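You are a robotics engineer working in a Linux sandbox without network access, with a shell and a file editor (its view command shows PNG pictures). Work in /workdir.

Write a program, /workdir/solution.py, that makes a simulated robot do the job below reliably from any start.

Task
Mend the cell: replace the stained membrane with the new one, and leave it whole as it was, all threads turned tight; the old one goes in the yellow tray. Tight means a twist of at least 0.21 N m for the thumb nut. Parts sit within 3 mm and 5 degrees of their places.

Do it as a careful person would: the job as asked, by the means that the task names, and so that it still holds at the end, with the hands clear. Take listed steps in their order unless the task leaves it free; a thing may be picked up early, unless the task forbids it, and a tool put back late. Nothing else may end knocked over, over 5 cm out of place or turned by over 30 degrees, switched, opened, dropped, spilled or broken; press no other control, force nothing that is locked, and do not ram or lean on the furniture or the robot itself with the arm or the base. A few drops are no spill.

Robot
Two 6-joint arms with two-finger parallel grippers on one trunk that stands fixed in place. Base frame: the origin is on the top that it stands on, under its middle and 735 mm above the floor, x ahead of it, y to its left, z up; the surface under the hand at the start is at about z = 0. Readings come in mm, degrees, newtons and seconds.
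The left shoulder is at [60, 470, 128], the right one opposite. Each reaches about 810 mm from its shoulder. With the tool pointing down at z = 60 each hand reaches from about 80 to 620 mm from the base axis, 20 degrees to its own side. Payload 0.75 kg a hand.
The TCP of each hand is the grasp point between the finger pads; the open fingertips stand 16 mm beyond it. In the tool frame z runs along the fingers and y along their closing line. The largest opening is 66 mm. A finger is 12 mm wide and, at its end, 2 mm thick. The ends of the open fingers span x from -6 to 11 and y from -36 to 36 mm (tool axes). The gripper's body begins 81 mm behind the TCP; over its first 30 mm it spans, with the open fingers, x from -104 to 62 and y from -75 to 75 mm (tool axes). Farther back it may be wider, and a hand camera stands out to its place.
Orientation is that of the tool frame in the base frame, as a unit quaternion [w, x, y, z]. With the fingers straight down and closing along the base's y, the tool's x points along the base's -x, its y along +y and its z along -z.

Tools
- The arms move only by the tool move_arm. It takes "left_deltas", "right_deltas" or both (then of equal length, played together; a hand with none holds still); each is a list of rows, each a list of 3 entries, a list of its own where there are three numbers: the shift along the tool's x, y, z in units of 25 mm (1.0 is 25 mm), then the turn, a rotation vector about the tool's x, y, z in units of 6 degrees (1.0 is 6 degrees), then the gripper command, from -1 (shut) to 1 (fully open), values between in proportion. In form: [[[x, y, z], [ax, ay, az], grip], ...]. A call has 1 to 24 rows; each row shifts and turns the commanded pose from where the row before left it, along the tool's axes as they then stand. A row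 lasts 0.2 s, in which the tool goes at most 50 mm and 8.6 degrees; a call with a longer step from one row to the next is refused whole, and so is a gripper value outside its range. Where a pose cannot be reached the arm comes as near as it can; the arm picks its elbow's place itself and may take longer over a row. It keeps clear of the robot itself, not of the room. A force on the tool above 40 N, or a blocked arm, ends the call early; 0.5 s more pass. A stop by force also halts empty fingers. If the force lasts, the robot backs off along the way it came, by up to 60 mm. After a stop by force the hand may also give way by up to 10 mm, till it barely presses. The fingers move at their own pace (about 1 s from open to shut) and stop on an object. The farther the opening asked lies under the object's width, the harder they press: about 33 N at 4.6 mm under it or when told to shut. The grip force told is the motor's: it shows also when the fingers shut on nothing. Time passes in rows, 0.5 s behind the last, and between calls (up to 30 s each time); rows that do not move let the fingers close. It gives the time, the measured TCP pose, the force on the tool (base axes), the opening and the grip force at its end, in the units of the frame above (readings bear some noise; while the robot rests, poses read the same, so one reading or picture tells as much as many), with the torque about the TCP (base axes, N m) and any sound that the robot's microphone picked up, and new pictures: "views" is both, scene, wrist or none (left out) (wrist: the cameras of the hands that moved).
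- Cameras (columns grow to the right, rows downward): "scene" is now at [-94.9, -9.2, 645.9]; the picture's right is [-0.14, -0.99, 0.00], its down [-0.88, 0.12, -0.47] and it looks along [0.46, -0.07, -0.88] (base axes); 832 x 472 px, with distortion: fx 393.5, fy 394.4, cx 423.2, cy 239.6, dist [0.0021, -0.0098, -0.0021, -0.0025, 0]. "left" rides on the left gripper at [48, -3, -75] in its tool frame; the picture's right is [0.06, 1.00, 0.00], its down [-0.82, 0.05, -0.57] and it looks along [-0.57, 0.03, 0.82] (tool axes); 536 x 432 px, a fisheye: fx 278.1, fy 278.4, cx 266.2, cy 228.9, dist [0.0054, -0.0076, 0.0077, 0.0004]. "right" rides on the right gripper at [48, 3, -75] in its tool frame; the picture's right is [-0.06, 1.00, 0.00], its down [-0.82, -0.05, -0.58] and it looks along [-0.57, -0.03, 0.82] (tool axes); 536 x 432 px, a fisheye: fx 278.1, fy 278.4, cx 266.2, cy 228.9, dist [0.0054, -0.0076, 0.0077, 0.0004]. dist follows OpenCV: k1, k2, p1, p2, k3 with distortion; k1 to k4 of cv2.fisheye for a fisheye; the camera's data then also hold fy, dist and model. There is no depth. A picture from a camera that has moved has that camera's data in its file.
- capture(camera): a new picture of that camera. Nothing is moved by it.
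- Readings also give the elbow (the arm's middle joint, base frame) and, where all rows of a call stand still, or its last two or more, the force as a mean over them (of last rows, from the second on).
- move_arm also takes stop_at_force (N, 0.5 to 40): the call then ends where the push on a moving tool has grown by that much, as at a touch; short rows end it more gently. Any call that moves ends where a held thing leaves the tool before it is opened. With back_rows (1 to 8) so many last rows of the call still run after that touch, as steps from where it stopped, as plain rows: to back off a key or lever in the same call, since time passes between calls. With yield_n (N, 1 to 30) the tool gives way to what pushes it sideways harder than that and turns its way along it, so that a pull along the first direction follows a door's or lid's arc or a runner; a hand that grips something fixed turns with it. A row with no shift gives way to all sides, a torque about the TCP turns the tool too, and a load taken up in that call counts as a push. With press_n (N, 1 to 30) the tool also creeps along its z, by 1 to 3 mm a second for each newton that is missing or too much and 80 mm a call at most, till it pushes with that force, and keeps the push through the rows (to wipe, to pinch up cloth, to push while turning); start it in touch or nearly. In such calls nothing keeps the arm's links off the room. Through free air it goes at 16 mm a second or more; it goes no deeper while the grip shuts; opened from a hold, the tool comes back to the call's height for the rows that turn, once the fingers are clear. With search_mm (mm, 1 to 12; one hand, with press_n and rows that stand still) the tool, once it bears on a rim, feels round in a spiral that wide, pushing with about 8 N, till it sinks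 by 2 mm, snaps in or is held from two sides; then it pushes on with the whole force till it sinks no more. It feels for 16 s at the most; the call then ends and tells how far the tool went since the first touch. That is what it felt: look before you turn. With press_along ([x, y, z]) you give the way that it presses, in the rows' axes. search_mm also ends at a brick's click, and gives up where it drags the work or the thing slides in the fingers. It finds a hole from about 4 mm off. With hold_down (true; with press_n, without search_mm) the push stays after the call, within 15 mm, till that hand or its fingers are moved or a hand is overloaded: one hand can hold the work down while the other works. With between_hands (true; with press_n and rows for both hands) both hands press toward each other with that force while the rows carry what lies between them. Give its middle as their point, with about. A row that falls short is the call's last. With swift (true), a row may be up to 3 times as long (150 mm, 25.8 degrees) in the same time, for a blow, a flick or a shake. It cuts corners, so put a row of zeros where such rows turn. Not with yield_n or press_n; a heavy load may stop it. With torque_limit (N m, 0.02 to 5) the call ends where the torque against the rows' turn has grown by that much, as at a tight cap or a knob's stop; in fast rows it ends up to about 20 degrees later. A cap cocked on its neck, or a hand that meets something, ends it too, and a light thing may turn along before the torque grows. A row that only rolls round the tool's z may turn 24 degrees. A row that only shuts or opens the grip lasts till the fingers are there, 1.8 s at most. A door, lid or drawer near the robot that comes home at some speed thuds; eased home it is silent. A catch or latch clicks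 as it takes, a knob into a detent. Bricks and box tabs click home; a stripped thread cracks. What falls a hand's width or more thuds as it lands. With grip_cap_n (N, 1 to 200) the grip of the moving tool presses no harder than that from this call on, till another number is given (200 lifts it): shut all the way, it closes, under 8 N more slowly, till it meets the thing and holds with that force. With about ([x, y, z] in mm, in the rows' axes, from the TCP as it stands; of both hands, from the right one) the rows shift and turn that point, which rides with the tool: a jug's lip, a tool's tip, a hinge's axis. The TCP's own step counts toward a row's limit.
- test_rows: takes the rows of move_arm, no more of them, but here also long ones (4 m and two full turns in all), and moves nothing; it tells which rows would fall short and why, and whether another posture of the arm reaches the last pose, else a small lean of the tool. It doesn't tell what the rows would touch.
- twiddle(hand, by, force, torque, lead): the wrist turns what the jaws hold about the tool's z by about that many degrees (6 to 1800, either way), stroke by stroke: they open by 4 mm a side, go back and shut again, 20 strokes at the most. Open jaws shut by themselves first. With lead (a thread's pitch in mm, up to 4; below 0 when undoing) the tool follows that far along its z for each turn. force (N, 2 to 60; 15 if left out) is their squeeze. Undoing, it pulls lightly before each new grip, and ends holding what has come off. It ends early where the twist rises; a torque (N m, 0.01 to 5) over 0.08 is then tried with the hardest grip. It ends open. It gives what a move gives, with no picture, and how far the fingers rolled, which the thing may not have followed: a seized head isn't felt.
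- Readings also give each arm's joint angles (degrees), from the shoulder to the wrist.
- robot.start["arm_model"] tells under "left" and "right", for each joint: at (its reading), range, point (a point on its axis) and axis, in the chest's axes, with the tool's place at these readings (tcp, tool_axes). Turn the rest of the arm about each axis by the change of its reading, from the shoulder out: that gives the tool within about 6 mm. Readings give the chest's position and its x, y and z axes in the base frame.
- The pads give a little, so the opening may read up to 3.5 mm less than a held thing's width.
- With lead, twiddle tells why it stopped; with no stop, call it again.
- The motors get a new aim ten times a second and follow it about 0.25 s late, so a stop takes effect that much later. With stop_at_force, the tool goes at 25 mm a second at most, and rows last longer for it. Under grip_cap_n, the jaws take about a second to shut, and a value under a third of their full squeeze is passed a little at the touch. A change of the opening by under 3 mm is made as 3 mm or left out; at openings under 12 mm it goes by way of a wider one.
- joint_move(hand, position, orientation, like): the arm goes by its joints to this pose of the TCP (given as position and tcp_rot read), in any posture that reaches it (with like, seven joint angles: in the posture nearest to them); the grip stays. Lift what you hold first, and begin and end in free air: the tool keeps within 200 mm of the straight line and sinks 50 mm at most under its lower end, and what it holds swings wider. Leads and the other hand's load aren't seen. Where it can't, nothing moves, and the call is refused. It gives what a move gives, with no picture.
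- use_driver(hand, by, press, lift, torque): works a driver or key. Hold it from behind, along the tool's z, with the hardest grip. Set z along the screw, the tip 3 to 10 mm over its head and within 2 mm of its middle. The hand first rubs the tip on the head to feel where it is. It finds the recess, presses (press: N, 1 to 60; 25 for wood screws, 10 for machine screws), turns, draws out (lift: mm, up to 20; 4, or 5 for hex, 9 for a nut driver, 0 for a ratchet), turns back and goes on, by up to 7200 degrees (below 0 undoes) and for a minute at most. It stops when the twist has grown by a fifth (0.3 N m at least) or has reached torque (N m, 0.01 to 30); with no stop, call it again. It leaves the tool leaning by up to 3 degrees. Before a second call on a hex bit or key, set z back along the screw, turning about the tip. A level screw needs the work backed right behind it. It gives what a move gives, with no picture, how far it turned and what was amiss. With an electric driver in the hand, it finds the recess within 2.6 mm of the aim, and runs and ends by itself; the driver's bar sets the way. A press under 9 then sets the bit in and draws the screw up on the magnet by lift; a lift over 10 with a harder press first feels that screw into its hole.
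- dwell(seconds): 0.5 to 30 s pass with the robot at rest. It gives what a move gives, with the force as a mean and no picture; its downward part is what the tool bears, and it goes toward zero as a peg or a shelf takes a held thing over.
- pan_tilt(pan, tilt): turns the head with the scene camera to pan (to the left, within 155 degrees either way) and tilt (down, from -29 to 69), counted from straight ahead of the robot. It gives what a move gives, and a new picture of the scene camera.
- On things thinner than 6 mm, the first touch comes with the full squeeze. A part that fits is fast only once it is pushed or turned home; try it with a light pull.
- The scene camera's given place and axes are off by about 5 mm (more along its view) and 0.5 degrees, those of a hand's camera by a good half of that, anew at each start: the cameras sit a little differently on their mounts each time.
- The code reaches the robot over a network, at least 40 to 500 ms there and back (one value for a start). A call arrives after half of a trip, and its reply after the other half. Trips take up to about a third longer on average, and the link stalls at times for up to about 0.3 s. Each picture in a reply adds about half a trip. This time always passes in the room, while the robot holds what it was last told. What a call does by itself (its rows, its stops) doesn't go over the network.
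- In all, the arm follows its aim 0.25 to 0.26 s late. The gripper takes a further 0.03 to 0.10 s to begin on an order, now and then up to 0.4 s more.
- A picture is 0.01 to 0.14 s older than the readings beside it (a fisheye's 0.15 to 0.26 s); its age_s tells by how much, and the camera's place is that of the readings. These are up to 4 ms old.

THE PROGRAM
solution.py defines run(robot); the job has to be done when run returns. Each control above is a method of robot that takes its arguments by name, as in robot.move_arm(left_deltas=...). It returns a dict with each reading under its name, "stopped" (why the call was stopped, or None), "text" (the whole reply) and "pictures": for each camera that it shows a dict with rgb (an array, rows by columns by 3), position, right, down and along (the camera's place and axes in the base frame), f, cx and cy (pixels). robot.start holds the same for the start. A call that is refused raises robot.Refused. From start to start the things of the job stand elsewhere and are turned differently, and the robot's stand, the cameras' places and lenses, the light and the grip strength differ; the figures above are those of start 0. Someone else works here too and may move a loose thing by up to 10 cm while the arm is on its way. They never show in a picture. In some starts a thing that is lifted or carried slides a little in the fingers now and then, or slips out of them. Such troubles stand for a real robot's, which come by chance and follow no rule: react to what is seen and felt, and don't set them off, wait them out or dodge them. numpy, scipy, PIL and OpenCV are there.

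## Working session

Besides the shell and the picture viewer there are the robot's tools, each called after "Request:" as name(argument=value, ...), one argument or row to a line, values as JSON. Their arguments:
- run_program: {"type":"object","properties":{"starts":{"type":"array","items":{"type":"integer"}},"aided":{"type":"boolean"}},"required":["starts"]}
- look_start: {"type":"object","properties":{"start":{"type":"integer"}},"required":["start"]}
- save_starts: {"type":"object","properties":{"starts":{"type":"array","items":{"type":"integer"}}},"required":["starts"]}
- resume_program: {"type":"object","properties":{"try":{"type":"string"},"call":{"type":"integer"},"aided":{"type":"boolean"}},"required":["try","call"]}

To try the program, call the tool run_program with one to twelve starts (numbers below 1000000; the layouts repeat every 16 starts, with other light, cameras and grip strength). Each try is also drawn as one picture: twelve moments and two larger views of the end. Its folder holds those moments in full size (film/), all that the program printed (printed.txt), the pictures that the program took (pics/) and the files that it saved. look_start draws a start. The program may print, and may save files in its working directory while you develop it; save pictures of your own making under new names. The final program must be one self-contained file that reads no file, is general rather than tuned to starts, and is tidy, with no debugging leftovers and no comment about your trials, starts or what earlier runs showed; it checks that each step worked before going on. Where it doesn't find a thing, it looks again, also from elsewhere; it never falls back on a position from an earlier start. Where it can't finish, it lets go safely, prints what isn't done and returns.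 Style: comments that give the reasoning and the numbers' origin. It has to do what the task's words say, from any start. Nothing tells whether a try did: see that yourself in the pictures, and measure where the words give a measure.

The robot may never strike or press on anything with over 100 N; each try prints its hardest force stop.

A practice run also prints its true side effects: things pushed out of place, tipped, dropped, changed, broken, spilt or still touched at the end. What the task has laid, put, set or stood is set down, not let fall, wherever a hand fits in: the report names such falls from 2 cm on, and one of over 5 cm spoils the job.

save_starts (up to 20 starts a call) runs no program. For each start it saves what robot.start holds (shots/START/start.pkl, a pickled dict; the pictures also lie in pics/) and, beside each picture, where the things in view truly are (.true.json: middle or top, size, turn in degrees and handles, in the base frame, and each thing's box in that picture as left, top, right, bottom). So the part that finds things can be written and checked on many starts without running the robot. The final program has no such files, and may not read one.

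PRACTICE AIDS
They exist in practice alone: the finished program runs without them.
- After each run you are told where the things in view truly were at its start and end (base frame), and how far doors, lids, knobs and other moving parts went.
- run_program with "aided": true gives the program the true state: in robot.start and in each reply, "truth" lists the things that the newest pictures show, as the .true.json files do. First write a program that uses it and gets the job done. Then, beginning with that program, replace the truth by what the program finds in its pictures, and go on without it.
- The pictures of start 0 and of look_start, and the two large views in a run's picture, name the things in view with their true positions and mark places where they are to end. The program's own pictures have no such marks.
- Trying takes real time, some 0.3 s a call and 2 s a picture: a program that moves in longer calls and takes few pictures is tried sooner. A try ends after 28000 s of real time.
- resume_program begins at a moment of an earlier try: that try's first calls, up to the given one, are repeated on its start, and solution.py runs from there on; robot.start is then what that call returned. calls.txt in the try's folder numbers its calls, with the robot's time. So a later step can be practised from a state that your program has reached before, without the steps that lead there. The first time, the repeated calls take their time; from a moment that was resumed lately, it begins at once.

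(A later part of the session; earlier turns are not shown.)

View /workdir/runs/047_start2010/film.png

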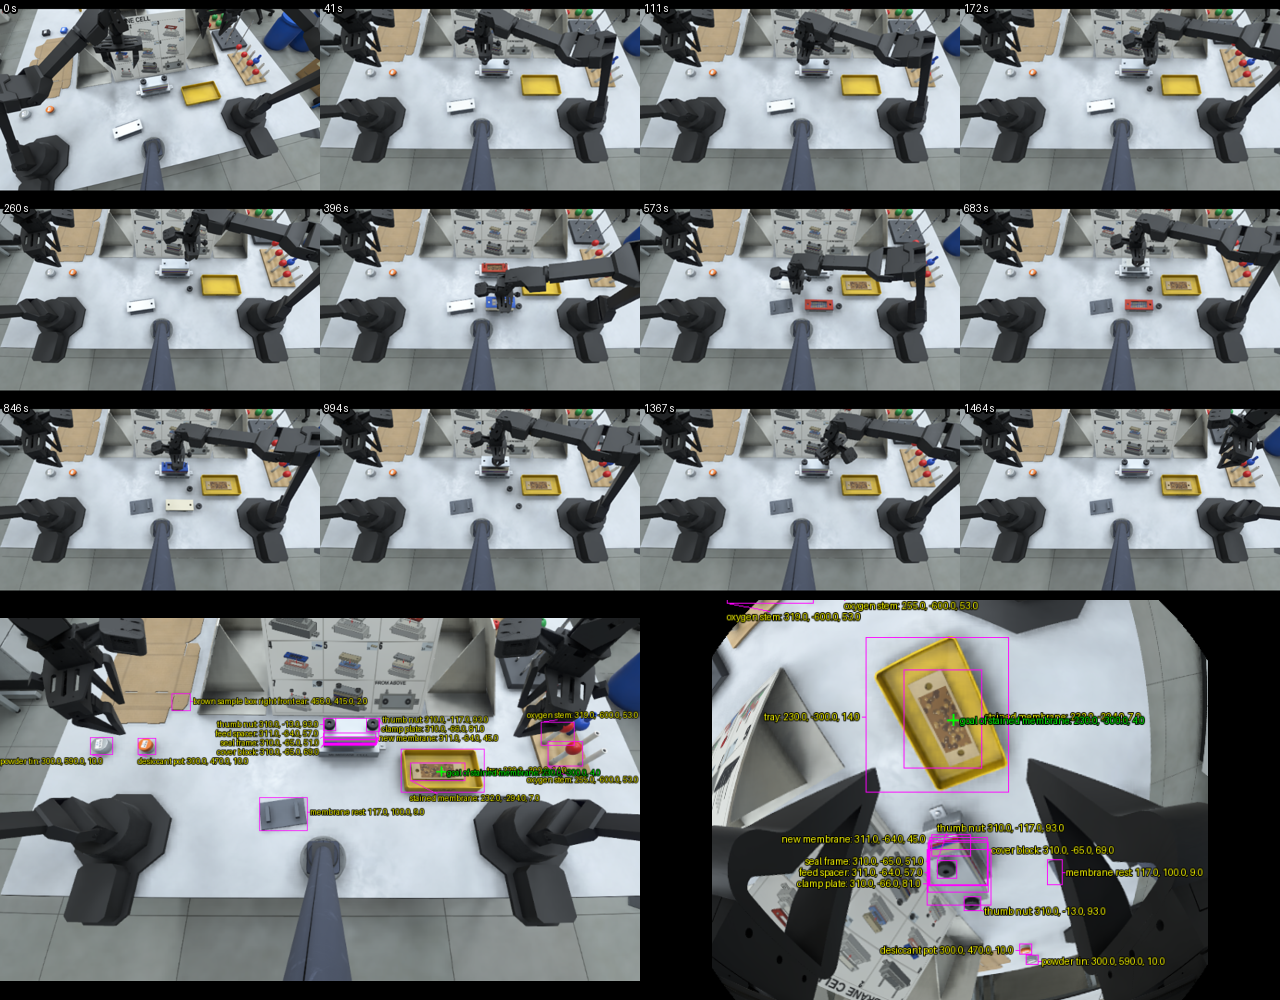

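```bash
cd /workdir; sed -n 1,520p solution.py
```

```text
"""Mends the cell: replaces its stained membrane with the new one.

Two thumb nuts clamp a stack of plates on two studs. The nuts come off, the four plates above the
membrane are piled up beside the cell, the stained membrane goes in the tray, and everything goes
back in reverse with the new one; last, both nuts are tightened by the wrist's torque.

Things are found by fitting their edges to the pictures. The readings are off by more than the
1 mm of play between a plate's hole and its stud, so each look at the cell also calibrates the arm.
Each step checks itself; after trouble, what has gone astray is looked for and the step begun again.
"""
from collections import namedtuple
from contextlib import suppress
from functools import partial

import cv2
import numpy as np
from scipy.spatial.transform import Rotation


# ---------------------------------------------------------------- geometry

def pose(R=None, p=(0, 0, 0)):
    T = np.eye(4)
    T[:3, 3] = p
    if R is not None:
        T[:3, :3] = R
    return T


def shift(x=0.0, y=0.0, z=0.0):
    return pose(None, (x, y, z))


def inv(T):
    return pose(T[:3, :3].T, -T[:3, :3].T @ T[:3, 3])


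def app(T, P):
    return np.asarray(P, float) @ T[:3, :3].T + T[:3, 3]


def rot(v):
    return Rotation.from_rotvec(v).as_matrix()


def rotvec(R):
    return Rotation.from_matrix(R[:3, :3]).as_rotvec()


def turn(axis, degrees):
    return pose(rot(np.eye(3)['xyz'.index(axis)] * np.radians(degrees)))


def flat(x, y, z, yaw):
    """A level pose."""
    return shift(x, y, z) @ turn('z', yaw)


def yaw_of(T):
    return np.degrees(np.arctan2(T[1, 0], T[0, 0]))


def levelled(T, z):
    return flat(T[0, 3], T[1, 3], z, yaw_of(T))


def turned_like(T, other):
    return T @ turn('z', yaw_of(other) - yaw_of(T))


def heading(T, point):
    """The level pose T, turned to have its x towards the point."""
    x, y = point - T[:2, 3]
    return flat(*T[:3, 3], np.degrees(np.arctan2(y, x)))


def over(S, T, length, width):
    """Whether T lies over the rectangle of this size about S."""
    return (np.abs((inv(S) @ T)[:2, 3]) < [length / 2, width / 2]).all()


def tilt_of(T):
    return np.degrees(np.arccos(np.clip(T[2, 2], -1, 1)))


def nudge(T, x):
    """T after a small shift x[:3] and turn x[3:] in its own axes."""
    return T @ pose(rot(x[3:]), x[:3])


def gap(A, B):
    """The nudge that takes A to B."""
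    D = inv(A) @ B
    return np.r_[D[:3, 3], rotvec(D)]


def spread(xy, z, tilt, yaw):
    """Standard deviations of a pose, from mm and degrees."""
    return np.r_[xy, xy, z, np.radians([tilt, tilt, yaw])]


def orthonormal(R):
    u, _, vt = np.linalg.svd(np.asarray(R, float))
    return u @ vt


DOWN = turn('x', 180)  # takes a level frame to a tool that points down


# ---------------------------------------------------------------- pictures

class View:
    """A picture with its lens model; T is the camera's pose as read."""

    def __init__(self, pic):
        self.rgb = np.asarray(pic['rgb'])
        self.h, self.w = self.rgb.shape[:2]
        self.T = pose(orthonormal(np.array([pic['right'], pic['down'], pic['along']]).T), pic['position'])
        self.f = np.array([pic['f'], pic.get('fy', pic['f'])])
        self.c = np.array([pic['cx'], pic['cy']])
        self.k = np.r_[pic.get('dist', []), np.zeros(5)]
        self.fisheye = pic.get('model') == 'fisheye'
        self.img = cv2.GaussianBlur(self.rgb.astype(np.float32), (0, 0), 0.7)
        self.blind = np.zeros((self.h, self.w), bool)  # pixels that hide the things looked for
        self.maps = {}

    def _stretch(self, angle):
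        k, a = self.k, angle * angle
        return 1 + a * (k[0] + a * (k[1] + a * (k[2] + a * k[3])))

    def px(self, P):
        """Pixels of points in the camera's frame."""
        P, k = np.asarray(P, float), self.k
        if self.fisheye:
            r = np.hypot(P[..., 0], P[..., 1]) + 1e-9
            angle = np.arctan2(r, P[..., 2])
            return P[..., :2] * (angle * self._stretch(angle) / r)[..., None] * self.f + self.c
        depth = np.maximum(P[..., 2], 1e-3)
        x, y = np.clip(P[..., 0] / depth, -2, 2), np.clip(P[..., 1] / depth, -2, 2)
        r2 = x * x + y * y
        g = 1 + r2 * (k[0] + r2 * (k[1] + r2 * k[4]))
        return np.stack([x * g + 2 * k[2] * x * y + k[3] * (r2 + 2 * x * x),
                         y * g + k[2] * (r2 + 2 * y * y) + 2 * k[3] * x * y], -1) * self.f + self.c

    def sample(self, uv):
        """Colours at subpixel places."""
        m = uv.reshape(len(uv), -1, 2).astype(np.float32)
        out = cv2.remap(self.img, m[..., 0], m[..., 1], cv2.INTER_LINEAR, borderMode=cv2.BORDER_REPLICATE)
        return out.reshape(uv.shape[:-1] + (3,))

    def clear(self, uv):
        """Which places are inside the picture and not hidden; also their row and column."""
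        col = np.clip(np.rint(uv[..., 0]), 0, self.w - 1).astype(int)
        row = np.clip(np.rint(uv[..., 1]), 0, self.h - 1).astype(int)
        inside = (col > 1) & (col < self.w - 2) & (row > 1) & (row < self.h - 2)
        return inside & ~self.blind[row, col], row, col

    def cover(self, P, margin=3):
        """Mask of the outline P (camera frame), grown by margin pixels."""
        t = np.linspace(0, 1, 10, endpoint=False)[:, None, None]
        outline = (P + t * (np.roll(P, -1, 0) - P)).transpose(1, 0, 2).reshape(-1, 3)
        mask = np.zeros((self.h, self.w), np.uint8)
        points = np.rint(self.px(outline)).astype(np.int32)
        cv2.fillPoly(mask, [points], 1)
        cv2.polylines(mask, [points], True, 1, 2 * margin + 1)
        return mask > 0

    def edges(self, slack):
        if slack not in self.maps:
            self.maps[slack] = edge_maps(self.img, slack)
        return self.maps[slack]

    def balanced(self, colours, guess=1.0):
        """Colours freed of the camera's cast; the bare table, which fills most of a picture, is 1.

        An overexposed channel is taken to be as in the guessed colour, but at most a fifth brighter.
        """
        some = self.img[::4, ::4].reshape(-1, 3)
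        ratio = colours / np.median(some[some.min(1) >= np.percentile(some.min(1), 65)], 0)
        expected = (ratio / guess).max(-1, keepdims=True) * guess
        return np.where(colours > 248, np.minimum(expected, 1.2 * ratio), ratio)

    def plan(self, camera, z, x, y):
        """The plane at height z as seen from straight above, rows along x and columns along y (2 mm each)."""
        X, Y = np.meshgrid(np.repeat(x, 2) + np.tile([-0.5, 0.5], len(x)),
                           np.repeat(y, 2) + np.tile([-0.5, 0.5], len(y)), indexing='ij')
        P = app(inv(camera), np.stack([X, Y, np.full_like(X, z)], -1))
        uv = self.px(P)
        seen = self.clear(uv)[0] & (P[..., 2] > 0)
        return cv2.resize(self.sample(uv), (len(y), len(x)), interpolation=cv2.INTER_AREA), seen[::2, ::2]


def tone_of(rgb):
    """Redness, blueness and (counting for less, as shade changes it) lightness of colours; white is 0."""
    r, g, b = np.moveaxis(np.log((np.asarray(rgb) + 0.1) / 1.1), -1, 0)
    return np.stack([r - g, b - g, 0.2 * g], -1)


def edge_maps(img, slack):
    """For 12 directions: how well each pixel lies within slack pixels of such an edge."""
    g = np.log(img + 25)
    gx, gy = cv2.Sobel(g, cv2.CV_32F, 1, 0) / 8, cv2.Sobel(g, cv2.CV_32F, 0, 1) / 8
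    xx, xy, yy = (cv2.GaussianBlur((a * b).mean(2), (0, 0), 0.8) for a, b in ((gx, gx), (gx, gy), (gy, gy)))
    energy, angle = np.hypot(xx - yy, 2 * xy), 0.5 * np.arctan2(2 * xy, xx - yy)
    # Saturates at 2 % a pixel, so that a faint white edge counts like a black one.
    strength = energy / (energy + 0.02 ** 2)
    disc = cv2.getStructuringElement(cv2.MORPH_ELLIPSE, (2 * slack + 1,) * 2)
    maps = []
    for b in range(12):
        c = np.cos(angle - np.float32(b * np.pi / 12))
        for _ in range(4):
            c *= c
        maps.append(cv2.GaussianBlur(cv2.dilate(strength * c, disc), (0, 0), 0.6 * slack + 0.3))
    return np.array(maps)


def direction_bins(across, down):
    """Which of the edge maps belongs to an edge that runs this way in a picture."""
    return np.rint(np.arctan2(down, across) / np.pi * 12 + 6).astype(int) % 12


class Shape:
    """Points along a thing's edges, and the boxes and upright cylinders that hide them."""

    def __init__(self):
        self.P, self.D = np.zeros((0, 3)), np.zeros((0, 3))
        self.boxes, self.cylinders = [], []

    def _add(self, P, D):
        self.P, self.D = np.vstack([self.P, P]), np.vstack([self.D, np.broadcast_to(D, P.shape)])

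    def line(self, a, b, step=6.0):
        a, b = np.array(a, float), np.array(b, float)
        length = np.linalg.norm(b - a)
        n = max(1, int(length / step))
        self._add(a + (np.arange(n)[:, None] + 0.5) / n * (b - a), (b - a) / length)

    def ring(self, u, radius, z, n=14):
        a = np.arange(n) * 2 * np.pi / n
        self._add(np.stack([u + radius * np.cos(a), radius * np.sin(a), z + 0 * a], 1),
                  np.stack([-np.sin(a), np.cos(a), 0 * a], 1))

    def rectangle(self, length, width, z, u=0.0, step=6.0):
        corners = corners_of(length, width, z) + [u, 0, 0]
        for i in range(4):
            self.line(corners[i - 1], corners[i], step)

    def box(self, length, width, z0, z1, u=0.0):
        self.boxes.append(np.array([[u - length / 2, -width / 2, z0], [u + length / 2, width / 2, z1]]))

    def cylinder(self, u, radius, z0, z1):
        self.cylinders.append((np.array([u, 0.0]), radius, z0, z1))

    def visible(self, C):
        """Edge points and their directions that a camera sees; C is the thing's pose in its frame."""
        eye, P, D = inv(C)[:3, 3], [self.P], [self.D]
        for centre, radius, z0, z1 in self.cylinders:  # their flanks depend on the viewpoint
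            e = eye[:2] - centre
            if np.hypot(*e) > 2 * radius:
                z = np.arange(z0 + 2, z1 - 1, 4.0)
                for a in np.arctan2(e[1], e[0]) + np.array([-1, 1]) * np.arccos(radius / np.hypot(*e)):
                    P.append(np.c_[np.tile(centre + radius * np.array([np.cos(a), np.sin(a)]), (len(z), 1)), z])
                    D.append(np.tile([0, 0, 1.0], (len(z), 1)))
        P, D = np.vstack(P), np.vstack(D)
        d = eye - P
        d[np.abs(d) < 1e-9] = 1e-9
        hidden = np.zeros(len(P), bool)
        skin = 0.05  # a solid does not hide its own surface
        for low, high in self.boxes:
            a, b = (low + skin - P) / d, (high - skin - P) / d
            hidden |= np.maximum(np.minimum(a, b).max(1), 0) < np.minimum(np.maximum(a, b).min(1), 1)
        for centre, radius, z0, z1 in self.cylinders:
            a, b = (z0 + skin - P[:, 2]) / d[:, 2], (z1 - skin - P[:, 2]) / d[:, 2]
            t0, t1 = np.maximum(np.minimum(a, b), 0), np.minimum(np.maximum(a, b), 1)
            t = np.clip(((centre - P[:, :2]) * d[:, :2]).sum(1) / (d[:, :2] ** 2).sum(1), t0, np.maximum(t0, t1))
            hidden |= (t0 < t1) & (np.linalg.norm(P[:, :2] + t[:, None] * d[:, :2] - centre, axis=1) < radius - skin)
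        return P[~hidden], D[~hidden]


def corners_of(length, width, z):
    return np.array([[a * length / 2, b * width / 2, z] for a, b in ((1, 1), (-1, 1), (-1, -1), (1, -1))])


def search(view, shape, C, cov, n=3000):
    """Of poses drawn about C, the one whose edges lie best on the picture's; ever finer."""
    rng = np.random.default_rng(0)
    root = np.linalg.cholesky(cov)
    best = [C]
    for slack, scale in ((4, 1.2), (2, 0.3), (1, 0.1)):
        maps, found = view.edges(slack), []
        for B in best:
            P, D = shape.visible(B)
            x = rng.normal(size=(n // len(best), 6)) @ root.T * scale
            x[0] = 0
            Rs, ts = B[:3, :3] @ rot(x[:, 3:]), app(B, x[:, :3])
            ok, row, col = view.clear(view.px(P @ Rs.transpose(0, 2, 1) + ts[:, None]))
            t = view.px(app(B, P + D)) - view.px(app(B, P))
            score = np.where(ok, maps[direction_bins(*t.T), row, col], 0.3).mean(1)
            found += [(score[k], pose(Rs[k], ts[k])) for k in np.argsort(-score)[:6]]
        best = [T for _, T in sorted(found, key=lambda f: -f[0])[:6]]
    return best[0]


def edge_offsets(view, shape, C, sigma):
    """For each visible edge point: its normal, the offset along it to the likeliest edge, a weight."""
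    P, D = shape.visible(C)
    uv = view.px(app(C, P))
    t = view.px(app(C, P + D)) - uv
    length = np.linalg.norm(t, axis=1)
    ok = view.clear(uv)[0] & (length > 0.15)
    P, uv, t = P[ok], uv[ok], t[ok] / length[ok, None]
    normal = np.stack([-t[:, 1], t[:, 0]], 1)
    if not len(P):
        return P, normal, np.zeros(0), np.zeros(0)
    reach = np.ceil(2.5 * sigma + 2)
    s = np.arange(-reach, reach + 0.1, 0.5)
    across = uv[:, None] + s[:, None] * normal[:, None]
    profile = view.sample(across[:, :, None] + np.arange(-2, 3)[:, None] * t[:, None, None]).mean(2)
    g = np.linalg.norm(profile[:, 2:] - profile[:, :-2], axis=2) / np.sqrt(3) * view.clear(across[:, 1:-1])[0]
    before, here, after = g[:, :-2], g[:, 1:-1], g[:, 2:]
    peak = (here >= before) & (here > after) & (before > 0) & (after > 0)
    offset = peak * (s[2:-2] + 0.25 * (before - after) / np.minimum(before - 2 * here + after, -1e-6))
    # Three grey levels a pixel is about where an edge rises out of the grain.
    weight = peak * here ** 2 / (here ** 2 + 3.0 ** 2) * np.exp(-0.5 * (offset / sigma) ** 2)
    pick = np.arange(len(P)), weight.argmax(1)
    return P, normal, offset[pick], weight[pick]


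Fit = namedtuple('Fit', 'C cov quality count')


def fit(view, shape, C0, cov, start=None):
    """The pose that lays the shape's edges on the picture's, given the prior C0, cov."""
    C = search(view, shape, C0, cov) if start is None else start
    prior = np.linalg.inv(cov)
    for sigma in (3, 2, 1.5, 1, 1, 0.8, 0.8):
        P, normal, offset, weight = edge_offsets(view, shape, C, sigma)
        uv = view.px(app(C, P))
        J = np.stack([((view.px(app(nudge(C, e * 1e-4), P)) - uv) * normal).sum(1) * 1e4 for e in np.eye(6)], 1)
        info = J.T @ (J * weight[:, None]) / sigma ** 2 + prior
        C = nudge(C, np.linalg.solve(info, J.T @ (weight * offset) / sigma ** 2 - prior @ gap(C0, C)))
    return Fit(C, np.linalg.inv(info), weight.mean() if len(P) else 0.0, len(P))


# ---------------------------------------------------------------- the things

# Sizes in mm, as measured in pictures from the hand cameras. A thing's frame lies in the middle of
# its underside, with x along its length.
LENGTH = 132                    # of each plate
STUD_U = 52                     # the studs, and each plate's holes, from the middle
STUD_TOP = 95.5
LEDGE = 83                      # where a stud's thread ends and its wider shank begins
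SEAT = 42                       # the lowest plate lies at this height
NUT_HEAD = 7                    # a nut's knurled head begins this far above its foot
NUT_MIDDLE = 11.5               # the middle of that head
NUT_R = 14.2                    # over the knurl
BOSS_R = 8.5                    # of the boss under the head
GRIP_U = 3                      # a plate held here has its near hole straight under the camera
BLACK = (0.25, 0.25, 0.25)


class Thing:
    """Something to be found by its edges and by its colour (RGB, with the table as 1)."""

    def __init__(self, name, length, width, height, colour):
        self.name, self.length, self.width, self.height = name, length, width, height
        self.colour = np.array(colour)
        self.shape = Shape()
        self.paint = None       # points on the top that have the colour
        self.marks = []         # (u, radius) of the rings on the top that no chance match has
        self.window = None      # length and width of the opening in a plate, or of the stain on it
        self.round = length == width
        self.T = None           # where it was last seen or put
        self.flat = True        # whether it lies flat on something of known height
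        self.tip = 0            # a fallen nut's pose is T @ tipped(tip)
        self.squeezed = np.inf  # the opening with which a plate was taken off the cell

    @property
    def any_side(self):
        """Whether it can be taken from any side."""
        return self.round and self.tip in (0, 180)

    def likeness(self, colours, view=None):
        """From 0 to 1: how like its own these colours are, which may be as they stand in a picture."""
        tones, own = tone_of(view.balanced(colours, self.colour) if view else colours), tone_of(self.colour)
        sigma = 0.06 + 0.25 * np.linalg.norm(own)  # a strong colour varies more with the light than a pale one
        return np.exp(-0.5 * ((tones - own) ** 2).sum(-1) / sigma ** 2)

    def match(self, view, C):
        """From 0 to 1: whether the picture has the thing's colour and marks where C puts them."""
        uv = view.px(app(C, self.paint))
        ok = view.clear(uv)[0]
        if not ok.any():
            return 0.0
        evidence = [1.0]
        for u, radius in self.marks:
            ring = Shape()
            ring.ring(u, radius, self.height)
            weight = edge_offsets(view, ring, C, 1.0)[3]
            evidence.append(weight.mean() if len(weight) > 4 else 0.5)
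        return self.likeness(view.sample(uv), view)[ok].mean() * np.sqrt(min(evidence))

    def hides(self, view, C):
        """The pixels that it covers; a plate's near hole leaves some free."""
        hidden, hole = np.zeros_like(view.blind), np.full_like(view.blind, not self.round)
        for z in (0, self.height / 2, self.height):
            rim = Shape()
            rim.ring(STUD_U, 4.6, z)
            hole &= view.cover(app(C, rim.P), 0)
            hidden |= view.cover(app(C, corners_of(self.length, self.width, z)))
        return hidden & ~hole

    def corners(self):
        return block(self.length, self.width, 0, self.height)


def block(length, width, z0, z1):
    return np.vstack([corners_of(length, width, z) for z in (z0, z1)])


def grid(us, vs, z):
    return np.array([[u, v, z] for u in us for v in vs], float)


def plate(name, width, height, colour, window=None):
    thing = Thing(name, LENGTH, width, height, colour)
    thing.window, thing.marks = window, [(-STUD_U, 5), (STUD_U, 5)]
    thing.shape.box(LENGTH, width, 0, height)
    for z in (0, height):
        thing.shape.rectangle(LENGTH, width, z)
    for u in (-STUD_U, STUD_U):
        thing.shape.ring(u, 5, height)
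    if window:
        thing.shape.rectangle(*window, height)
    thing.paint = grid((-60, -49, 49, 60), (-17, -10, 10, 17), height)
    if not window:
        thing.paint = np.vstack([thing.paint, grid((-30, -10, 10, 30), (-17, 0, 17), height)])
    return thing


def add_nut(shape, u, z):
    shape.ring(u, 4.6, z + 17, 12)  # the bore
    shape.ring(u, NUT_R, z + 16.5, 24)
    shape.ring(u, NUT_R, z + NUT_HEAD, 24)
    shape.cylinder(u, NUT_R, z + NUT_HEAD, z + 16.5)


def nut(name, u):
    thing = Thing(name, 28, 28, 17, BLACK)
    thing.u = u  # its stud's place along the cell
    add_nut(thing.shape, 0, 0)
    thing.shape.ring(0, 4.6, 0, 12)
    thing.shape.ring(0, BOSS_R, 0, 20)
    thing.shape.cylinder(0, BOSS_R, 0, NUT_HEAD)
    thing.paint, thing.marks = grid((-7, 7), (-7, 7), 15), [(0, NUT_R)]
    return thing


def tipped(degrees):
    """The pose of a nut that rests tipped so far towards x, with the middle of its head over the origin."""
    s, c = np.sin(np.radians(degrees)), np.cos(np.radians(degrees))
    height = max(r * s + z * c for r, z in ((BOSS_R, NUT_MIDDLE), (NUT_R, 5.5), (NUT_R, -5.5)))
    return shift(z=height) @ turn('y', degrees) @ shift(z=-NUT_MIDDLE)


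def tray():
    thing = Thing('yellow tray', 190, 110, 28, (0.83, 0.68, 0.21))
    thing.shape.rectangle(189, 109, 28)
    # Just inside its rim and its foot, so that a fit to the wrong edge has some of them on the table.
    walls = Shape()
    walls.rectangle(182, 102, 28, step=30)
    walls.rectangle(178, 98, 2, step=30)
    thing.paint = walls.P
    return thing


def cell_shape(plates, nuts):
    """The cell with these plates on it, from the bottom up, and nuts at these places along it."""
    shape = Shape()
    for length, width, top in ((159, 68.5, 28.3), (205, 23, 5.5)):  # the base, and its tabs for the bolts
        shape.rectangle(length, width, top)
        shape.box(length, width, 0, top)
    shape.box(LENGTH, 44, 0, SEAT)
    if not plates:
        shape.rectangle(LENGTH, 44, SEAT)
        shape.rectangle(76, 32, SEAT)  # the grey support under the membrane
    z = SEAT
    for thing in plates:
        shape.box(LENGTH, thing.width, z, z + thing.height)
        z += thing.height
        shape.rectangle(LENGTH, thing.width, z)
    if plates and plates[-1].window:
        shape.rectangle(*plates[-1].window, z)
    for u in (-STUD_U, STUD_U):
        if u in nuts:
            add_nut(shape, u, z)
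        else:
            shape.ring(u, 3.05, STUD_TOP, 20)  # the flat inside the chamfer
            shape.cylinder(u, 4, max(z, LEDGE), STUD_TOP - 1)
    return shape


def whole_cell(plates):
    """The cell as it stands at first; its two nuts, dark grey to the scene camera, give it away."""
    thing = Thing('cell', 205, 69, SEAT + sum(p.height for p in plates) + 17, (0.35, 0.35, 0.35))
    thing.shape = cell_shape(plates, (-STUD_U, STUD_U))
    thing.paint = grid((-STUD_U - 7, -STUD_U + 7, STUD_U - 7, STUD_U + 7), (-7, 7), thing.height)
    thing.marks = [(-STUD_U, NUT_R), (STUD_U, NUT_R)]
    return thing


def sweep(view, camera, thing, z, centre, reach, count):
    """The likeliest level poses of a thing that lies at height z within reach of centre, best first."""
    pad = int(thing.length / 4 + thing.width / 8) + 3
    x, y = (c + 2.0 * np.arange(-reach // 2 - pad, reach // 2 + pad) for c in centre)
    img, seen = view.plan(camera, z + thing.height, x, y)
    seen = cv2.erode(seen.astype(np.uint8), np.ones((5, 5))) > 0
    edges = np.where(seen, edge_maps(img, 1), np.float32(0.2))
    colour = np.where(seen, thing.likeness(img, view), 0.4).astype(np.float32)
```

```bash
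cd /workdir; sed -n 521,1080p solution.py
```

```text
    def mean(layers, P):
        cells = np.rint(P[:, :2] / 2).astype(int) + pad
        return sum(m[r:r + len(x) - 2 * pad, c:c + len(y) - 2 * pad] for m, (r, c) in zip(layers, cells)) / len(P)

    top = thing.shape.P[:, 2] == thing.height
    best, best_yaw = 0, 0
    for yaw in range(0, 1 if thing.round else 180, 3):
        R = turn('z', yaw)
        D = app(R, thing.shape.D[top])
        score = mean([edges[b] for b in direction_bins(D[:, 1], D[:, 0])], app(R, thing.shape.P[top]))
        score *= mean([colour] * len(thing.paint), app(R, thing.paint))
        best, best_yaw = np.maximum(score, best), np.where(score > best, yaw, best_yaw)
    found = []
    for _ in range(count):
        r, c = np.unravel_index(best.argmax(), best.shape)
        found.append(flat(x[r + pad], y[c + pad], z, best_yaw[r, c]))
        best[max(r - 5, 0):r + 6, max(c - 5, 0):c + 6] = 0
    return found


def spot(view, camera, thing, heights, centre, reach, doubt):
    """Scores and poses of what looks like the thing, best first; doubt is that of the camera's pose."""
    found = []
    for z in heights:
        for T in sweep(view, camera, thing, z, centre, reach, reach // 20):
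            C = inv(camera) @ T
            # To a hand's camera the sweep's grain is many pixels, so that takes a search first.
            seen = fit(view, thing.shape, C, np.diag(doubt ** 2), start=None if view.fisheye else C)
            T = camera @ seen.C
            found.append((seen.quality * thing.match(view, seen.C), T, min(heights, key=lambda h: abs(h - T[2, 3]))))
    return sorted(found, key=lambda f: -f[0])


def how_it_lies(view, camera, nut, T):
    """The likeliest way in which a nut lies at about the level pose T: its score, that pose and its tip."""
    found = []
    for tip in (0, 46, 90, 180):  # upright, on its boss and its rim, on its side, upside down
        lie = tipped(tip)
        J = np.stack([gap(lie, nudge(np.eye(4), e * 1e-5) @ lie) * 1e5 for e in np.eye(6)], 1)
        for yaw in range(0, 360, 45) if tip % 180 else [0]:
            C = inv(camera) @ T @ turn('z', yaw) @ lie
            seen = fit(view, nut.shape, C, J @ np.diag(spread(4, 1.5, 1.5, 15) ** 2) @ J.T)
            # Edges are counted, not averaged: an upturned nut shows all that an upright one does, and its boss.
            score = (seen.quality - 0.3) * seen.count * nut.match(view, seen.C)
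            found.append((score, levelled(camera @ seen.C @ inv(lie), T[2, 3]), tip))
    return max(found, key=lambda f: f[0])


class Table:
    """Where on the table there is room, from pictures of the scene camera."""
    X, Y = np.arange(-40, 470, 2.0), np.arange(-460, 460, 2.0)

    def __init__(self):
        self.strange = np.ones((len(self.X), len(self.Y)), bool)  # neither bare nor a known thing

    def mask(self, outlines):
        mask = np.zeros(self.strange.shape, np.uint8)
        for P in outlines:
            cells = np.rint((P[:, 1::-1] - [self.Y[0], self.X[0]]) / 2).astype(np.int32)
            cv2.fillConvexPoly(mask, cv2.convexHull(cells), 1)
        return mask

    def update(self, view, camera, things, links):
        """Takes in a picture, but for what the links of the arms hide. Both are given by their corners."""
        img, seen = view.plan(camera, 0, self.X, self.Y)
        # Bare table is near white and has no sharp edges; soft shadows darken it by up to a half.
        tinted = np.linalg.norm(tone_of(view.balanced(img)), axis=-1) > 0.15
        busy = ~seen | tinted | (edge_maps(img, 0).max(0) > 0.7)
        eye = camera[:3, 3]

        def behind(P):
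            return eye + (P - eye) * eye[2] / np.maximum(eye[2] - P[:, 2:], 100)

        known = self.mask([np.vstack([P, behind(P)]) for P in things])
        known = cv2.dilate(known, cv2.getStructuringElement(cv2.MORPH_ELLIPSE, (21, 21)))  # and their shadows
        self.strange = np.where(self.mask(map(behind, links)), self.strange, busy & (known == 0))

    def patches(self):
        """All that is strange, and the patches of it that are large enough to be of any height."""
        _, labels, stats, _ = cv2.connectedComponentsWithStats((~self.strange).astype(np.uint8), connectivity=4)
        closed = labels != 1 + stats[1:, cv2.CC_STAT_AREA].argmax()  # a white thing shows only its outline
        strange = cv2.morphologyEx(closed.astype(np.uint8), cv2.MORPH_OPEN, np.ones((3, 3)))
        _, labels, stats, _ = cv2.connectedComponentsWithStats(strange)
        # Under 25 by 25 mm it is a shadow's edge or something flat.
        return strange > 0, (strange > 0) & (stats[labels, cv2.CC_STAT_AREA] > 150)

    @staticmethod
    def overlap(mask, P):
        """For each place of the origin: how many cells of the mask the outline P would cover."""
        size = int(np.abs(P).max() / 2) + 1
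        kernel = np.zeros((2 * size + 1,) * 2, np.float32)
        cv2.fillConvexPoly(kernel, np.rint(P[:, 1::-1] / 2 + size).astype(np.int32), 1)
        return cv2.filter2D(mask.astype(np.float32), -1, kernel, borderType=cv2.BORDER_REPLICATE)

    def touches(self, mask, P):
        return self.overlap(mask, P) > 3

    def in_the_way(self, mask, thing):
        """For each place: the thing's mean overlap with the mask as it goes there in a straight line."""
        covered = self.overlap(mask, app(turn('z', yaw_of(thing.T)), corners_of(thing.length + 4, thing.width + 4, 0)))
        goal = np.float32(np.indices(mask.shape)[::-1])
        start = np.float32((thing.T[1::-1, 3] - [self.Y[0], self.X[0]]) / 2)[:, None, None]
        return np.mean([cv2.remap(covered, *(start + (goal - start) * k / 30), cv2.INTER_LINEAR) for k in range(31)], 0)

    @staticmethod
    def needs(thing, air, leaning=False):
        """Outlines of a thing and of the fingers, which stand 7 mm off it and are 17 mm thick further up."""
        parts = [(thing.length, thing.width, 0), (24, thing.width + 44, 0)]
        if leaning:  # such a hand is low over this much
            parts.append((170, 70, 55))
        return [corners_of(length + 2 * air, width + 2 * air, 0) + [u, 0, 0] for length, width, u in parts]

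    def room(self, thing, arms, near, low, high, kept, fussy=True, leaning=False, dragged=False):
        """The level pose most like near at which these arms can put the thing down and take it up, and its cost.

        low and high are outlines of what the gripper's body clears and does not; kept, of other spots.
        Unless fussy, it takes a spot that is just large enough. A leaning hand leans along the pose's x.
        """
        strange, large = self.patches()
        tall = large | (self.mask(high) > 0)
        taken = tall | (self.mask(low) > 0)
        prices = [(taken, 5, np.inf)] + fussy * [(taken, 16, 60), (strange, 5, 100), (self.mask(kept), 0, 500)]
        X, Y = np.meshgrid(self.X, self.Y, indexing='ij')
        # The gripper's body. Leaning, it has to clear the sides of the cell too; a dragged thing stops short.
        air, u = (25, 70) if leaning else (20 if dragged else 10, GRIP_U - 21)
        body = corners_of(104 + 62 + 2 * air, 150 + 2 * air, 0) + [u, 0, 0]
        # To drag a nut's area through something else makes the way ten times as dear.
        way = np.hypot(X - near[0, 3], Y - near[1, 3]) * (1 + self.in_the_way(taken, thing) / 20 if dragged else 1)
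        turns, per_degree = (0, 20, -20, 40, -40), 4  # counted in mm of way
        if thing.any_side and not leaning and (dragged or not fussy):
            turns, per_degree = range(-80, 100, 20), 0.01
        best, least = None, np.inf
        for extra in turns:
            T = near @ turn('z', extra)
            R = turn('z', yaw_of(T))
            cost = way + per_degree * abs(extra)
            for mask, air, price in prices:
                cost[np.any([self.touches(mask, app(R, P)) for P in self.needs(thing, air, leaning)], 0)] += price
            # The arm keeps off the camera's mast; a fallen nut may have to be taken from any side.
            cost[(np.hypot(X, Y) < (140 if leaning else 115)) | (X < 50)] = np.inf
            for arm in arms:
                distance = np.hypot(X - arm.shoulder[0], Y - arm.shoulder[1])
                cost[self.touches(tall, app(R if leaning else turn('z', yaw_of(arm.facing(T))), body))] = np.inf
                cost[(distance > REACH - 15) | (distance < 215)] = np.inf
            if cost.min() < least:
                r, c = np.unravel_index(cost.argmin(), cost.shape)
                best, least = flat(X[r, c], Y[r, c], 0, yaw_of(T)), cost.min()
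        return best, least


# ---------------------------------------------------------------- arms

JOINTS = [0, 1, 3, 4, 5, 6]  # the third of the seven listed joints is a dummy
TIP = 15.5                   # the fingertips' ends beyond the TCP
TIP_X = 3.0                  # their middle along the tool's x (they span -1 to 7)
ROLL = 165                   # the wrist rolls 175 degrees either way
REACH = 560                  # from the shoulder, with the tool upright and the elbow still well bent
FRICTION = np.radians([0.4, 0.9, -0.9, 0.4, 0.4, 0.5])  # each joint sticks within this of its aim


def finger_points(opening, side):
    """Tool-frame ends of a fingertip's three outline edges (end, back, belly), as its camera sees them."""
    P = np.array([[7.14, -0.18, 15.4], [-1.11, -0.24, 15.27], [8.76, 1.96, 14.75],
                  [11.54, 7.37, 1.43], [-14.79, 3.54, -22.44]])
    P[:, 1] = side * (P[:, 1] + opening / 2)
    return P


def finger_shape(opening):
    shape = Shape()
    for side in (-1, 1):
        a, b, c, d, e = finger_points(opening, side)
        shape.line(0.85 * a + 0.15 * b, 0.15 * a + 0.85 * b, 0.9)
        shape.line(0.85 * c + 0.15 * d, d, 1.5)
        shape.line(0.95 * b + 0.05 * e, e, 4.5)
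    return shape


class Trouble(Exception):
    """A step did not work."""


class Chain:
    """An arm's kinematics, from the arm_model of the start."""

    def __init__(self, model, chest):
        self.q0 = np.radians(model['at'])[JOINTS]
        self.axes = np.array(model['axis'], float)[JOINTS]
        self.axes /= np.linalg.norm(self.axes, axis=1)[:, None]
        self.points = app(chest, model['point'])[JOINTS]
        self.axes = self.axes @ chest[:3, :3].T
        self.T0 = chest @ pose(orthonormal(np.array(model['tool_axes']).T), model['tcp'])

    def forward(self, q):
        """The tool's pose, its Jacobian and the joints' places."""
        M, axes, points = np.eye(4), [], []
        for R, axis, point in zip(rot(self.axes * (q - self.q0)[:, None]), self.axes, self.points):
            axes.append(M[:3, :3] @ axis)
            points.append(app(M, point))
            M = M @ pose(R, point - R @ point)
        T, axes, points = M @ self.T0, np.array(axes), np.array(points)
        return T, np.vstack([np.cross(axes, T[:3, 3] - points).T, axes.T]), points

    def inverse(self, T, q):
        for _ in range(40):
            F, J, _ = self.forward(q)
            error = np.r_[T[:3, 3] - F[:3, 3], rotvec(T[:3, :3] @ F[:3, :3].T)]
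            step = np.linalg.lstsq(J, error, rcond=1e-6)[0]
            q = q + step * min(1, 0.4 / (np.abs(step).max() + 1e-12))
            if np.abs(step).max() < 1e-5:
                break
        return q


class Calibration:
    """A Kalman filter over what the readings leave out, and over the cell's place.

    For each arm: 6 joint zeros, the sag of shoulder and elbow, a shift of the whole arm and a
    turn of the camera on its mount. Then the cell's x, y and yaw.
    """
    PER_ARM = 14

    def __init__(self):
        arm = np.r_[np.radians([1.5, 2.5, 2.5, 3, 3, 2, 1, 1.5]), 3, 3, 3, np.radians([0.25] * 3)]
        self.x = np.zeros(2 * self.PER_ARM + 3)
        self.cov = np.diag(np.r_[arm, arm, 8, 8, 1.5] ** 2)

    def cell(self, x=None):
        cx, cy, yaw = (self.x if x is None else x)[-3:]
        return flat(cx, cy, 0, yaw)

    def jacobian(self, predict):
        C = predict(self.x)
        return C, np.stack([gap(C, predict(self.x + e * 1e-5)) * 1e5 for e in np.eye(len(self.x))], 1)

    def update(self, J, prior, change, posterior):
        """Takes in that a pose with this Jacobian and prior covariance was found to differ by change."""
        gain = self.cov @ J.T @ np.linalg.inv(prior)
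        self.x = self.x + gain @ change
        self.cov = self.cov - gain @ (prior - posterior) @ gain.T


class Arm:
    """One arm, moved in true base coordinates."""
    MOST_TRIM = spread(8, 15, 2.5, 2.5)  # a third more than sag and friction come to

    def __init__(self, robot, side, calibration):
        self.robot, self.side, self.cal = robot, side, calibration
        self.sign = 1 if side == 'left' else -1
        self.own = slice(0, Calibration.PER_ARM) if side == 'left' else slice(Calibration.PER_ARM, -3)
        start = robot.start
        self.chain = Chain(start['arm_model'][side], pose(np.array(start['chest axes']).T, start['chest position']))
        self.shoulder = self.chain.points[1]
        self.read(start)
        self.command = self.reading
        self.grip = 1.0
        self.mounted = False
        self.held, self.hold = None, None  # the thing in the fingers, and its pose in the tool's frame
        self.trim = np.array([0, 0, 3.0, 0, 0, 0])  # added to each aim, against the sag
        self.mount = inv(self.reading) @ View(start['pictures'][side]).T
        # The readings' error about the TCP is some millimetres only, which ties the joint zeros together.
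        _, J = self.cal.jacobian(self.where)
        prior = J[:3] @ self.cal.cov @ J[:3].T
        self.cal.update(J[:3], prior, np.zeros(3), np.linalg.inv(np.linalg.inv(prior) + np.eye(3) / 6 ** 2))

    def read(self, reply):
        w, x, y, z = reply[self.side + '_tcp_rot']
        self.reading = pose(Rotation.from_quat([x, y, z, w]).as_matrix(), reply[self.side + '_position'])
        self.q = self.chain.inverse(self.reading, np.radians(reply[self.side + '_joint angles'])[JOINTS])
        self.opening = reply[self.side + '_opening']
        self.moment = np.array(reply[self.side + '_moment'])

    # ---- between readings and the true pose

    def true_pose(self, q, x):
        x = x[self.own]
        reach = np.linalg.norm((self.chain.forward(q)[2] - self.shoulder)[:, :2], axis=1)
        sag = np.array([0, x[6] * reach[4] / 500, x[7] * (reach[4] - reach[2]) / 300, 0, 0, 0])
        return shift(*x[8:11]) @ self.chain.forward(q + x[:6] + sag)[0]

    def where(self, x=None):
        return self.true_pose(self.q, self.cal.x if x is None else x)

    def camera(self, x=None):
        """The camera's pose in the tool's frame; the turn is about the fingertips, which are seen."""
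        x = (self.cal.x if x is None else x)[self.own]
        return shift(z=TIP) @ pose(rot(x[11:14])) @ shift(z=-TIP) @ self.mount

    def aim(self, T):
        """The command that brings the tool to the true pose T."""
        T = pose(rot(self.trim[3:]) @ T[:3, :3], T[:3, 3] + self.trim[:3])
        goal = self.chain.inverse(T, self.q)
        q = goal
        for _ in range(3):
            q = q + goal - self.chain.inverse(self.true_pose(q, self.cal.x), goal)
        return self.chain.forward(q)[0]

    def distance(self, T):
        return np.linalg.norm(T[:2, 3] - self.shoulder[:2])

    def facing(self, T):
        """T, or T turned half round: whichever has its x, the camera's side, towards this arm."""
        way = (self.shoulder[:2] - T[:2, 3]) / self.distance(T) + [0, self.sign]
        return T if T[:2, 0] @ way >= 0 else T @ turn('z', 180)

    def links(self):
        """Corners of boxes round the upper arm, the forearm and the hand with its load."""
        joints = self.chain.forward(self.q)[2]
        cube = block(90, 90, -45, 45)
        hand = app(self.where(), np.vstack([block(210, 160, -200, -60), block(150, 80, 0, 30)]))
        return [np.vstack([joints[a] + cube, joints[b] + cube]) for a, b in ((1, 2), (2, 4))] + [hand]

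    def held_pose(self):
        return self.where() @ self.hold

    def placing(self, T):
        """The tool's pose that has the held thing at T."""
        return T @ inv(self.hold)

    # ---- motion

    def play(self, poses, **options):
        """Commands these poses, one a row. Returns why it stopped, or None."""
        for first in range(0, len(poses), 24):
            rows = []
            for T in poses[first:first + 24]:
                step = gap(self.command, T)
                rows.append([list(step[:3] / 25), list(np.degrees(step[3:]) / 6), self.grip])
                self.command = T
            reply = self.robot.move_arm(**{self.side + '_deltas': rows}, **options)
            self.read(reply)
            if reply['stopped']:
                self.command = self.reading
                if 'torque' not in reply['stopped']:
                    raise Trouble(reply['stopped'])
                return reply['stopped']
            if 'out of reach' in reply['text']:  # the command then stays where the arm has got to
                self.command = self.reading @ self.sag()
                raise Trouble('the %s hand does not reach that pose' % self.side)

    @staticmethod
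    def between(A, B, step):
        d = gap(A, B)
        n = int(np.ceil(max(1e-6, np.linalg.norm(d[:3]) / step, np.degrees(np.linalg.norm(d[3:])) / 7)))
        return [nudge(A, d * (k + 1) / n) for k in range(n)]

    def past_friction(self, goal, before):
        """The command that makes each joint that comes from before stop at the goal, not short of it."""
        q = self.chain.inverse(goal, self.q)
        way = q - self.chain.inverse(before, self.q)
        return self.chain.forward(q + 0.85 * np.abs(FRICTION) * np.clip(way / np.radians(0.6), -1, 1))[0]

    def go(self, *stations, step=30, rest=0):
        """Straight through these true poses."""
        poses, before = [self.command], self.reading
        for T in stations:
            goal = self.aim(T)
            poses += self.between(poses[-1], self.past_friction(goal, before @ self.sag()), step)
            before = goal @ inv(self.sag())
        self.play(poses[1:] + poses[-1:] * rest)

    def sag(self):
        """From the pose as read to the command that would hold it there, in the tool's frame."""
        return inv(self.reading) @ pose(rot(self.trim[3:]) @ self.reading[:3, :3], self.reading[:3, 3] + self.trim[:3])

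    def roll_at(self):
        """The last joint's angle about the tool's z."""
        return np.degrees(self.q[5]) * np.sign(self.chain.axes[5] @ self.chain.T0[:3, 2])

    def winds_up(self, T):
        """Whether the short way round to T is in doubt, or would cross the wrist's stop."""
        q = self.q
        for P in self.between(self.where(), T, 50):
            q = self.chain.inverse(P, q)
        return max(abs(q[5]), np.linalg.norm(gap(self.where(), T)[3:])) > np.radians(ROLL)

    def roll(self, degrees, step=23, rise=0.0, rest=0, **options):
        """Rolls the wrist; above 0 is clockwise from above."""
        n = max(1, int(np.ceil(abs(degrees) / step)))
        poses = [shift(z=rise * k / n) @ self.command @ turn('z', degrees * k / n) for k in range(1, n + 1)]
        return self.play(poses + poses[-1:] * rest, **options)

    def roll_to(self, angle, **options):
        return self.roll(angle - self.roll_at(), **options)

    def rise(self, mm):
        """Moves the command straight up. Returns how far the tool has followed."""
        z = self.where()[2, 3]
        self.play(self.between(self.command, shift(z=mm) @ self.command, 10))
        return self.where()[2, 3] - z

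    def wiggle(self, centre, size):
        """A dying swing of the aim, which leaves each joint in the middle of its friction."""
        q = self.chain.inverse(centre, self.q)
        swings = np.linspace(size, 0.7, 9) * (-1.0) ** np.arange(9)
        return [self.chain.forward(q + a * FRICTION)[0] for a in np.r_[swings, -0.35, 0]]

    def error(self, T):
        """The shift and turn, in base axes, from where the tool is to T."""
        now = self.where()
        return np.r_[T[:3, 3] - now[:3, 3], rotvec(T[:3, :3] @ now[:3, :3].T)]

    def held_up(self, T):
        """Whether the tool has stayed above its aim for T by more than friction accounts for."""
        return self.error(T)[2] + self.trim[2] < -10

    def settle(self, T, across=1.0, along=1.5, tries=6):
        """Goes to T and corrects until the readings agree, sideways and in height. Tells whether they do."""
        trim = self.trim
        for k in range(tries):
            self.shake_to(T)
            error = self.error(T)
            # A turn counts by what it comes to at a plate's holes.
            if np.hypot(*error[:2]) + STUD_U * abs(error[5]) < across and abs(error[2]) < along:
                return True
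            if self.held_up(T):
                break
            self.correct(error * (0.9 if k == 0 else 0.55))
        if np.abs(error[:3]).max() > 4:  # it is held up, which says nothing about the sag
            self.trim = trim
        return False

    def correct(self, error):
        self.trim = np.clip(self.trim + error, -self.MOST_TRIM, self.MOST_TRIM)

    def shake_to(self, T, size=1.4):
        """Goes to T once, as near as what the tool touches lets it."""
        goal = self.aim(T)
        self.play(self.between(self.command, goal, 10) + self.wiggle(goal, size))

    def set_jaws(self, opening):
        """For the moves to come."""
        self.grip = float(np.clip(opening / 33 - 1, -1, 1))

    def jaws(self, opening):
        self.set_jaws(opening)
        self.play([self.command] * 2)

    def grips(self, thing):
        return -3.5 < self.opening - thing.width < 0.6  # the pads give by up to 3.5 mm

    # ---- sight

    def eye(self):
        return self.where() @ self.camera()

    def picture(self):
        view = View(self.robot.capture(camera=self.side)['pictures'][self.side])
        rows, cols = np.indices((view.h, view.w))
        view.blind = np.hypot(cols - view.c[0], rows - view.c[1]) > 285  # the fisheye's rim
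        for side in (-1, 1):
            a, b, c, d, e = finger_points(self.opening, side)
            outline = [a, c, c + 2 * (d - c), [14, side * 120, -20], [-20, side * 120, -70], b + 2.2 * (e - b), b]
            view.blind |= view.cover(app(inv(self.camera()), outline))
        return view

    def find_mount(self):
        """Places the camera by the fingertips in its picture."""
        view = View(self.robot.capture(camera=self.side)['pictures'][self.side])
        found = fit(view, finger_shape(self.opening), inv(self.mount), np.diag(spread(3, 3, 0.25, 0.25) ** 2))
        if found.quality > 0.7:
            self.mount = inv(found.C)
        return found.quality > 0.7

    def look(self, view, shape, T, doubt, near=None, least=0.4):
        """The true pose of a thing believed at T, or None. T may be a function of the filter's state."""
        place = T if callable(T) else lambda x: T
        C0, J = self.cal.jacobian(lambda x: inv(self.where(x) @ self.camera(x)) @ place(x))
        # What the filter's model leaves over is about 0.3 mm and 0.1 degrees.
        prior = J @ self.cal.cov @ J.T + np.diag(doubt ** 2 + spread(0.3, 0.3, 0.1, 0.1) ** 2)
        start = C0 if np.diag(prior)[:3].max() < 0.7 ** 2 else None
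        if near is not None:
            start = search(view, shape, inv(self.eye()) @ near, np.diag(spread(1.5, 3, 2, 1) ** 2))
        found = fit(view, shape, C0, prior, start)
        change = gap(C0, found.C)
        if found.quality < least or found.count < 10 or change @ np.linalg.solve(prior, change) > 40:
            return None
        self.cal.update(J, prior, change, found.cov)
        return self.eye() @ found.C


# ---------------------------------------------------------------- the job

CLEAR = 114         # fingertips and what they hold travel at this height, over the nuts (102)
PITCH = 1.25        # of the studs' M8 thread
TIGHT = 0.21        # N m, as the task asks
TWIST = 0.32        # aimed at, as the reading is rough; the fingers slip on the knurl from about 0.4
TRAY_FLOOR = 4
REST_TOP = 18
SCENE_DOUBT = spread(2, 1, 0.5, 2)  # of a pose from the sweep


class Job:
    def __init__(self, robot):
        self.robot, self.cal = robot, Calibration()
        self.troubles = Trouble, robot.Refused, ValueError, cv2.error  # the last two: a picture with nothing to fit
        self.arms = [Arm(robot, side, self.cal) for side in ('left', 'right')]
        self.old = plate('stained membrane', 48, 6, (0.93, 0.83, 0.63), (88, 40))
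        self.new = plate('new membrane', 48, 6, (1.05, 1.05, 1.05))
        self.covers = [plate('seal frame', 50, 6, (1.0, 0.39, 0.31), (76, 32)),
                       plate('feed spacer', 52, 7, (0.27, 0.48, 0.94), (76, 32)),
                       plate('cover block', 54, 16, (0.95, 0.92, 0.8)),
                       plate('clamp plate', 56, 8, (0.85, 0.86, 0.87))]
        self.nuts = [nut('first thumb nut', STUD_U), nut('second thumb nut', -STUD_U)]
        self.tray = tray()
        self.stack = [self.old] + self.covers   # the plates on the cell, from the bottom up
        self.screwed = list(self.nuts)          # the nuts on their studs
        self.rest = None                        # where the new membrane's rest is
        self.table = Table()
        self.places = {}                        # spots kept free: name -> (thing, pose)
        self.scene_fix = np.eye(4)
        self.dark = None                        # the pixels that are dark in the first picture of the scene
        self.at_work, self.knows_cell = None, []
        self.astray = None                      # the thing that is not where it was last seen

    def steps(self):
        """Each can be begun again after trouble."""
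        steps = [('find the cell, the tray and the new membrane', self.survey)]
        steps += [('take off the ' + n.name, partial(self.nut_off, n)) for n in self.nuts]
        pile = self.covers[::-1]
        steps += [('take off the ' + p.name, partial(self.plate_off, p, on)) for p, on in zip(pile, [None] + pile)]
        steps += [('lay the stained membrane in the tray', self.scrap)]
        steps += [('put on the ' + p.name, partial(self.plate_on, p)) for p in [self.new] + self.covers]
        steps += [('screw on the ' + n.name, partial(self.nut_on, n)) for n in self.nuts]
        steps += [('tighten the ' + n.name, partial(self.tighten, n)) for n in self.nuts]
        steps += [('see that the stained membrane is still in the tray', self.scrap)]
        return steps + [('take the hands away', self.clear)]

    # ---- getting about

    def nearest(self, T):
        return min(self.arms, key=lambda arm: arm.distance(T))

    def arm_for(self, source, goal):
        """The arm to take up a thing that is to go to the goal: the one nearer to that, if it reaches."""
        arm = self.nearest(goal)
        return arm if arm.distance(source) < REACH else self.nearest(source)

    def above(self, arm, T):
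        """The tool pose T, raised so far that the hand clears everything on the table."""
        under = TIP if arm.held is None else max(TIP, app(arm.hold, arm.held.corners())[:, 2].max())
        return shift(z=max(0, CLEAR + under - T[2, 3])) @ T

    def travel(self, arm, T, rest=3):
        """To the tool pose T, over everything on the table."""
        if self.at_work not in (None, arm):
            self.park(self.at_work)
        self.at_work = arm
        if arm.winds_up(T):
            arm.go(self.above(arm, arm.where()))
            arm.roll_to(0)
        stations = [T]
        if np.linalg.norm(T[:2, 3] - arm.where()[:2, 3]) > 25:
            a, b = self.above(arm, arm.where()), self.above(arm, T)
            way = b[:2, 3] - a[:2, 3]
            closest = a[:2, 3] + np.clip(-a[:2, 3] @ way / (way @ way), 0, 1) * way
            stations = [a, b, T]
            if np.linalg.norm(closest) < 110:  # round the camera's mast
                stations.insert(1, pose(b[:3, :3], (130, closest[1], b[2, 3])))
        arm.go(*stations, rest=rest)
```

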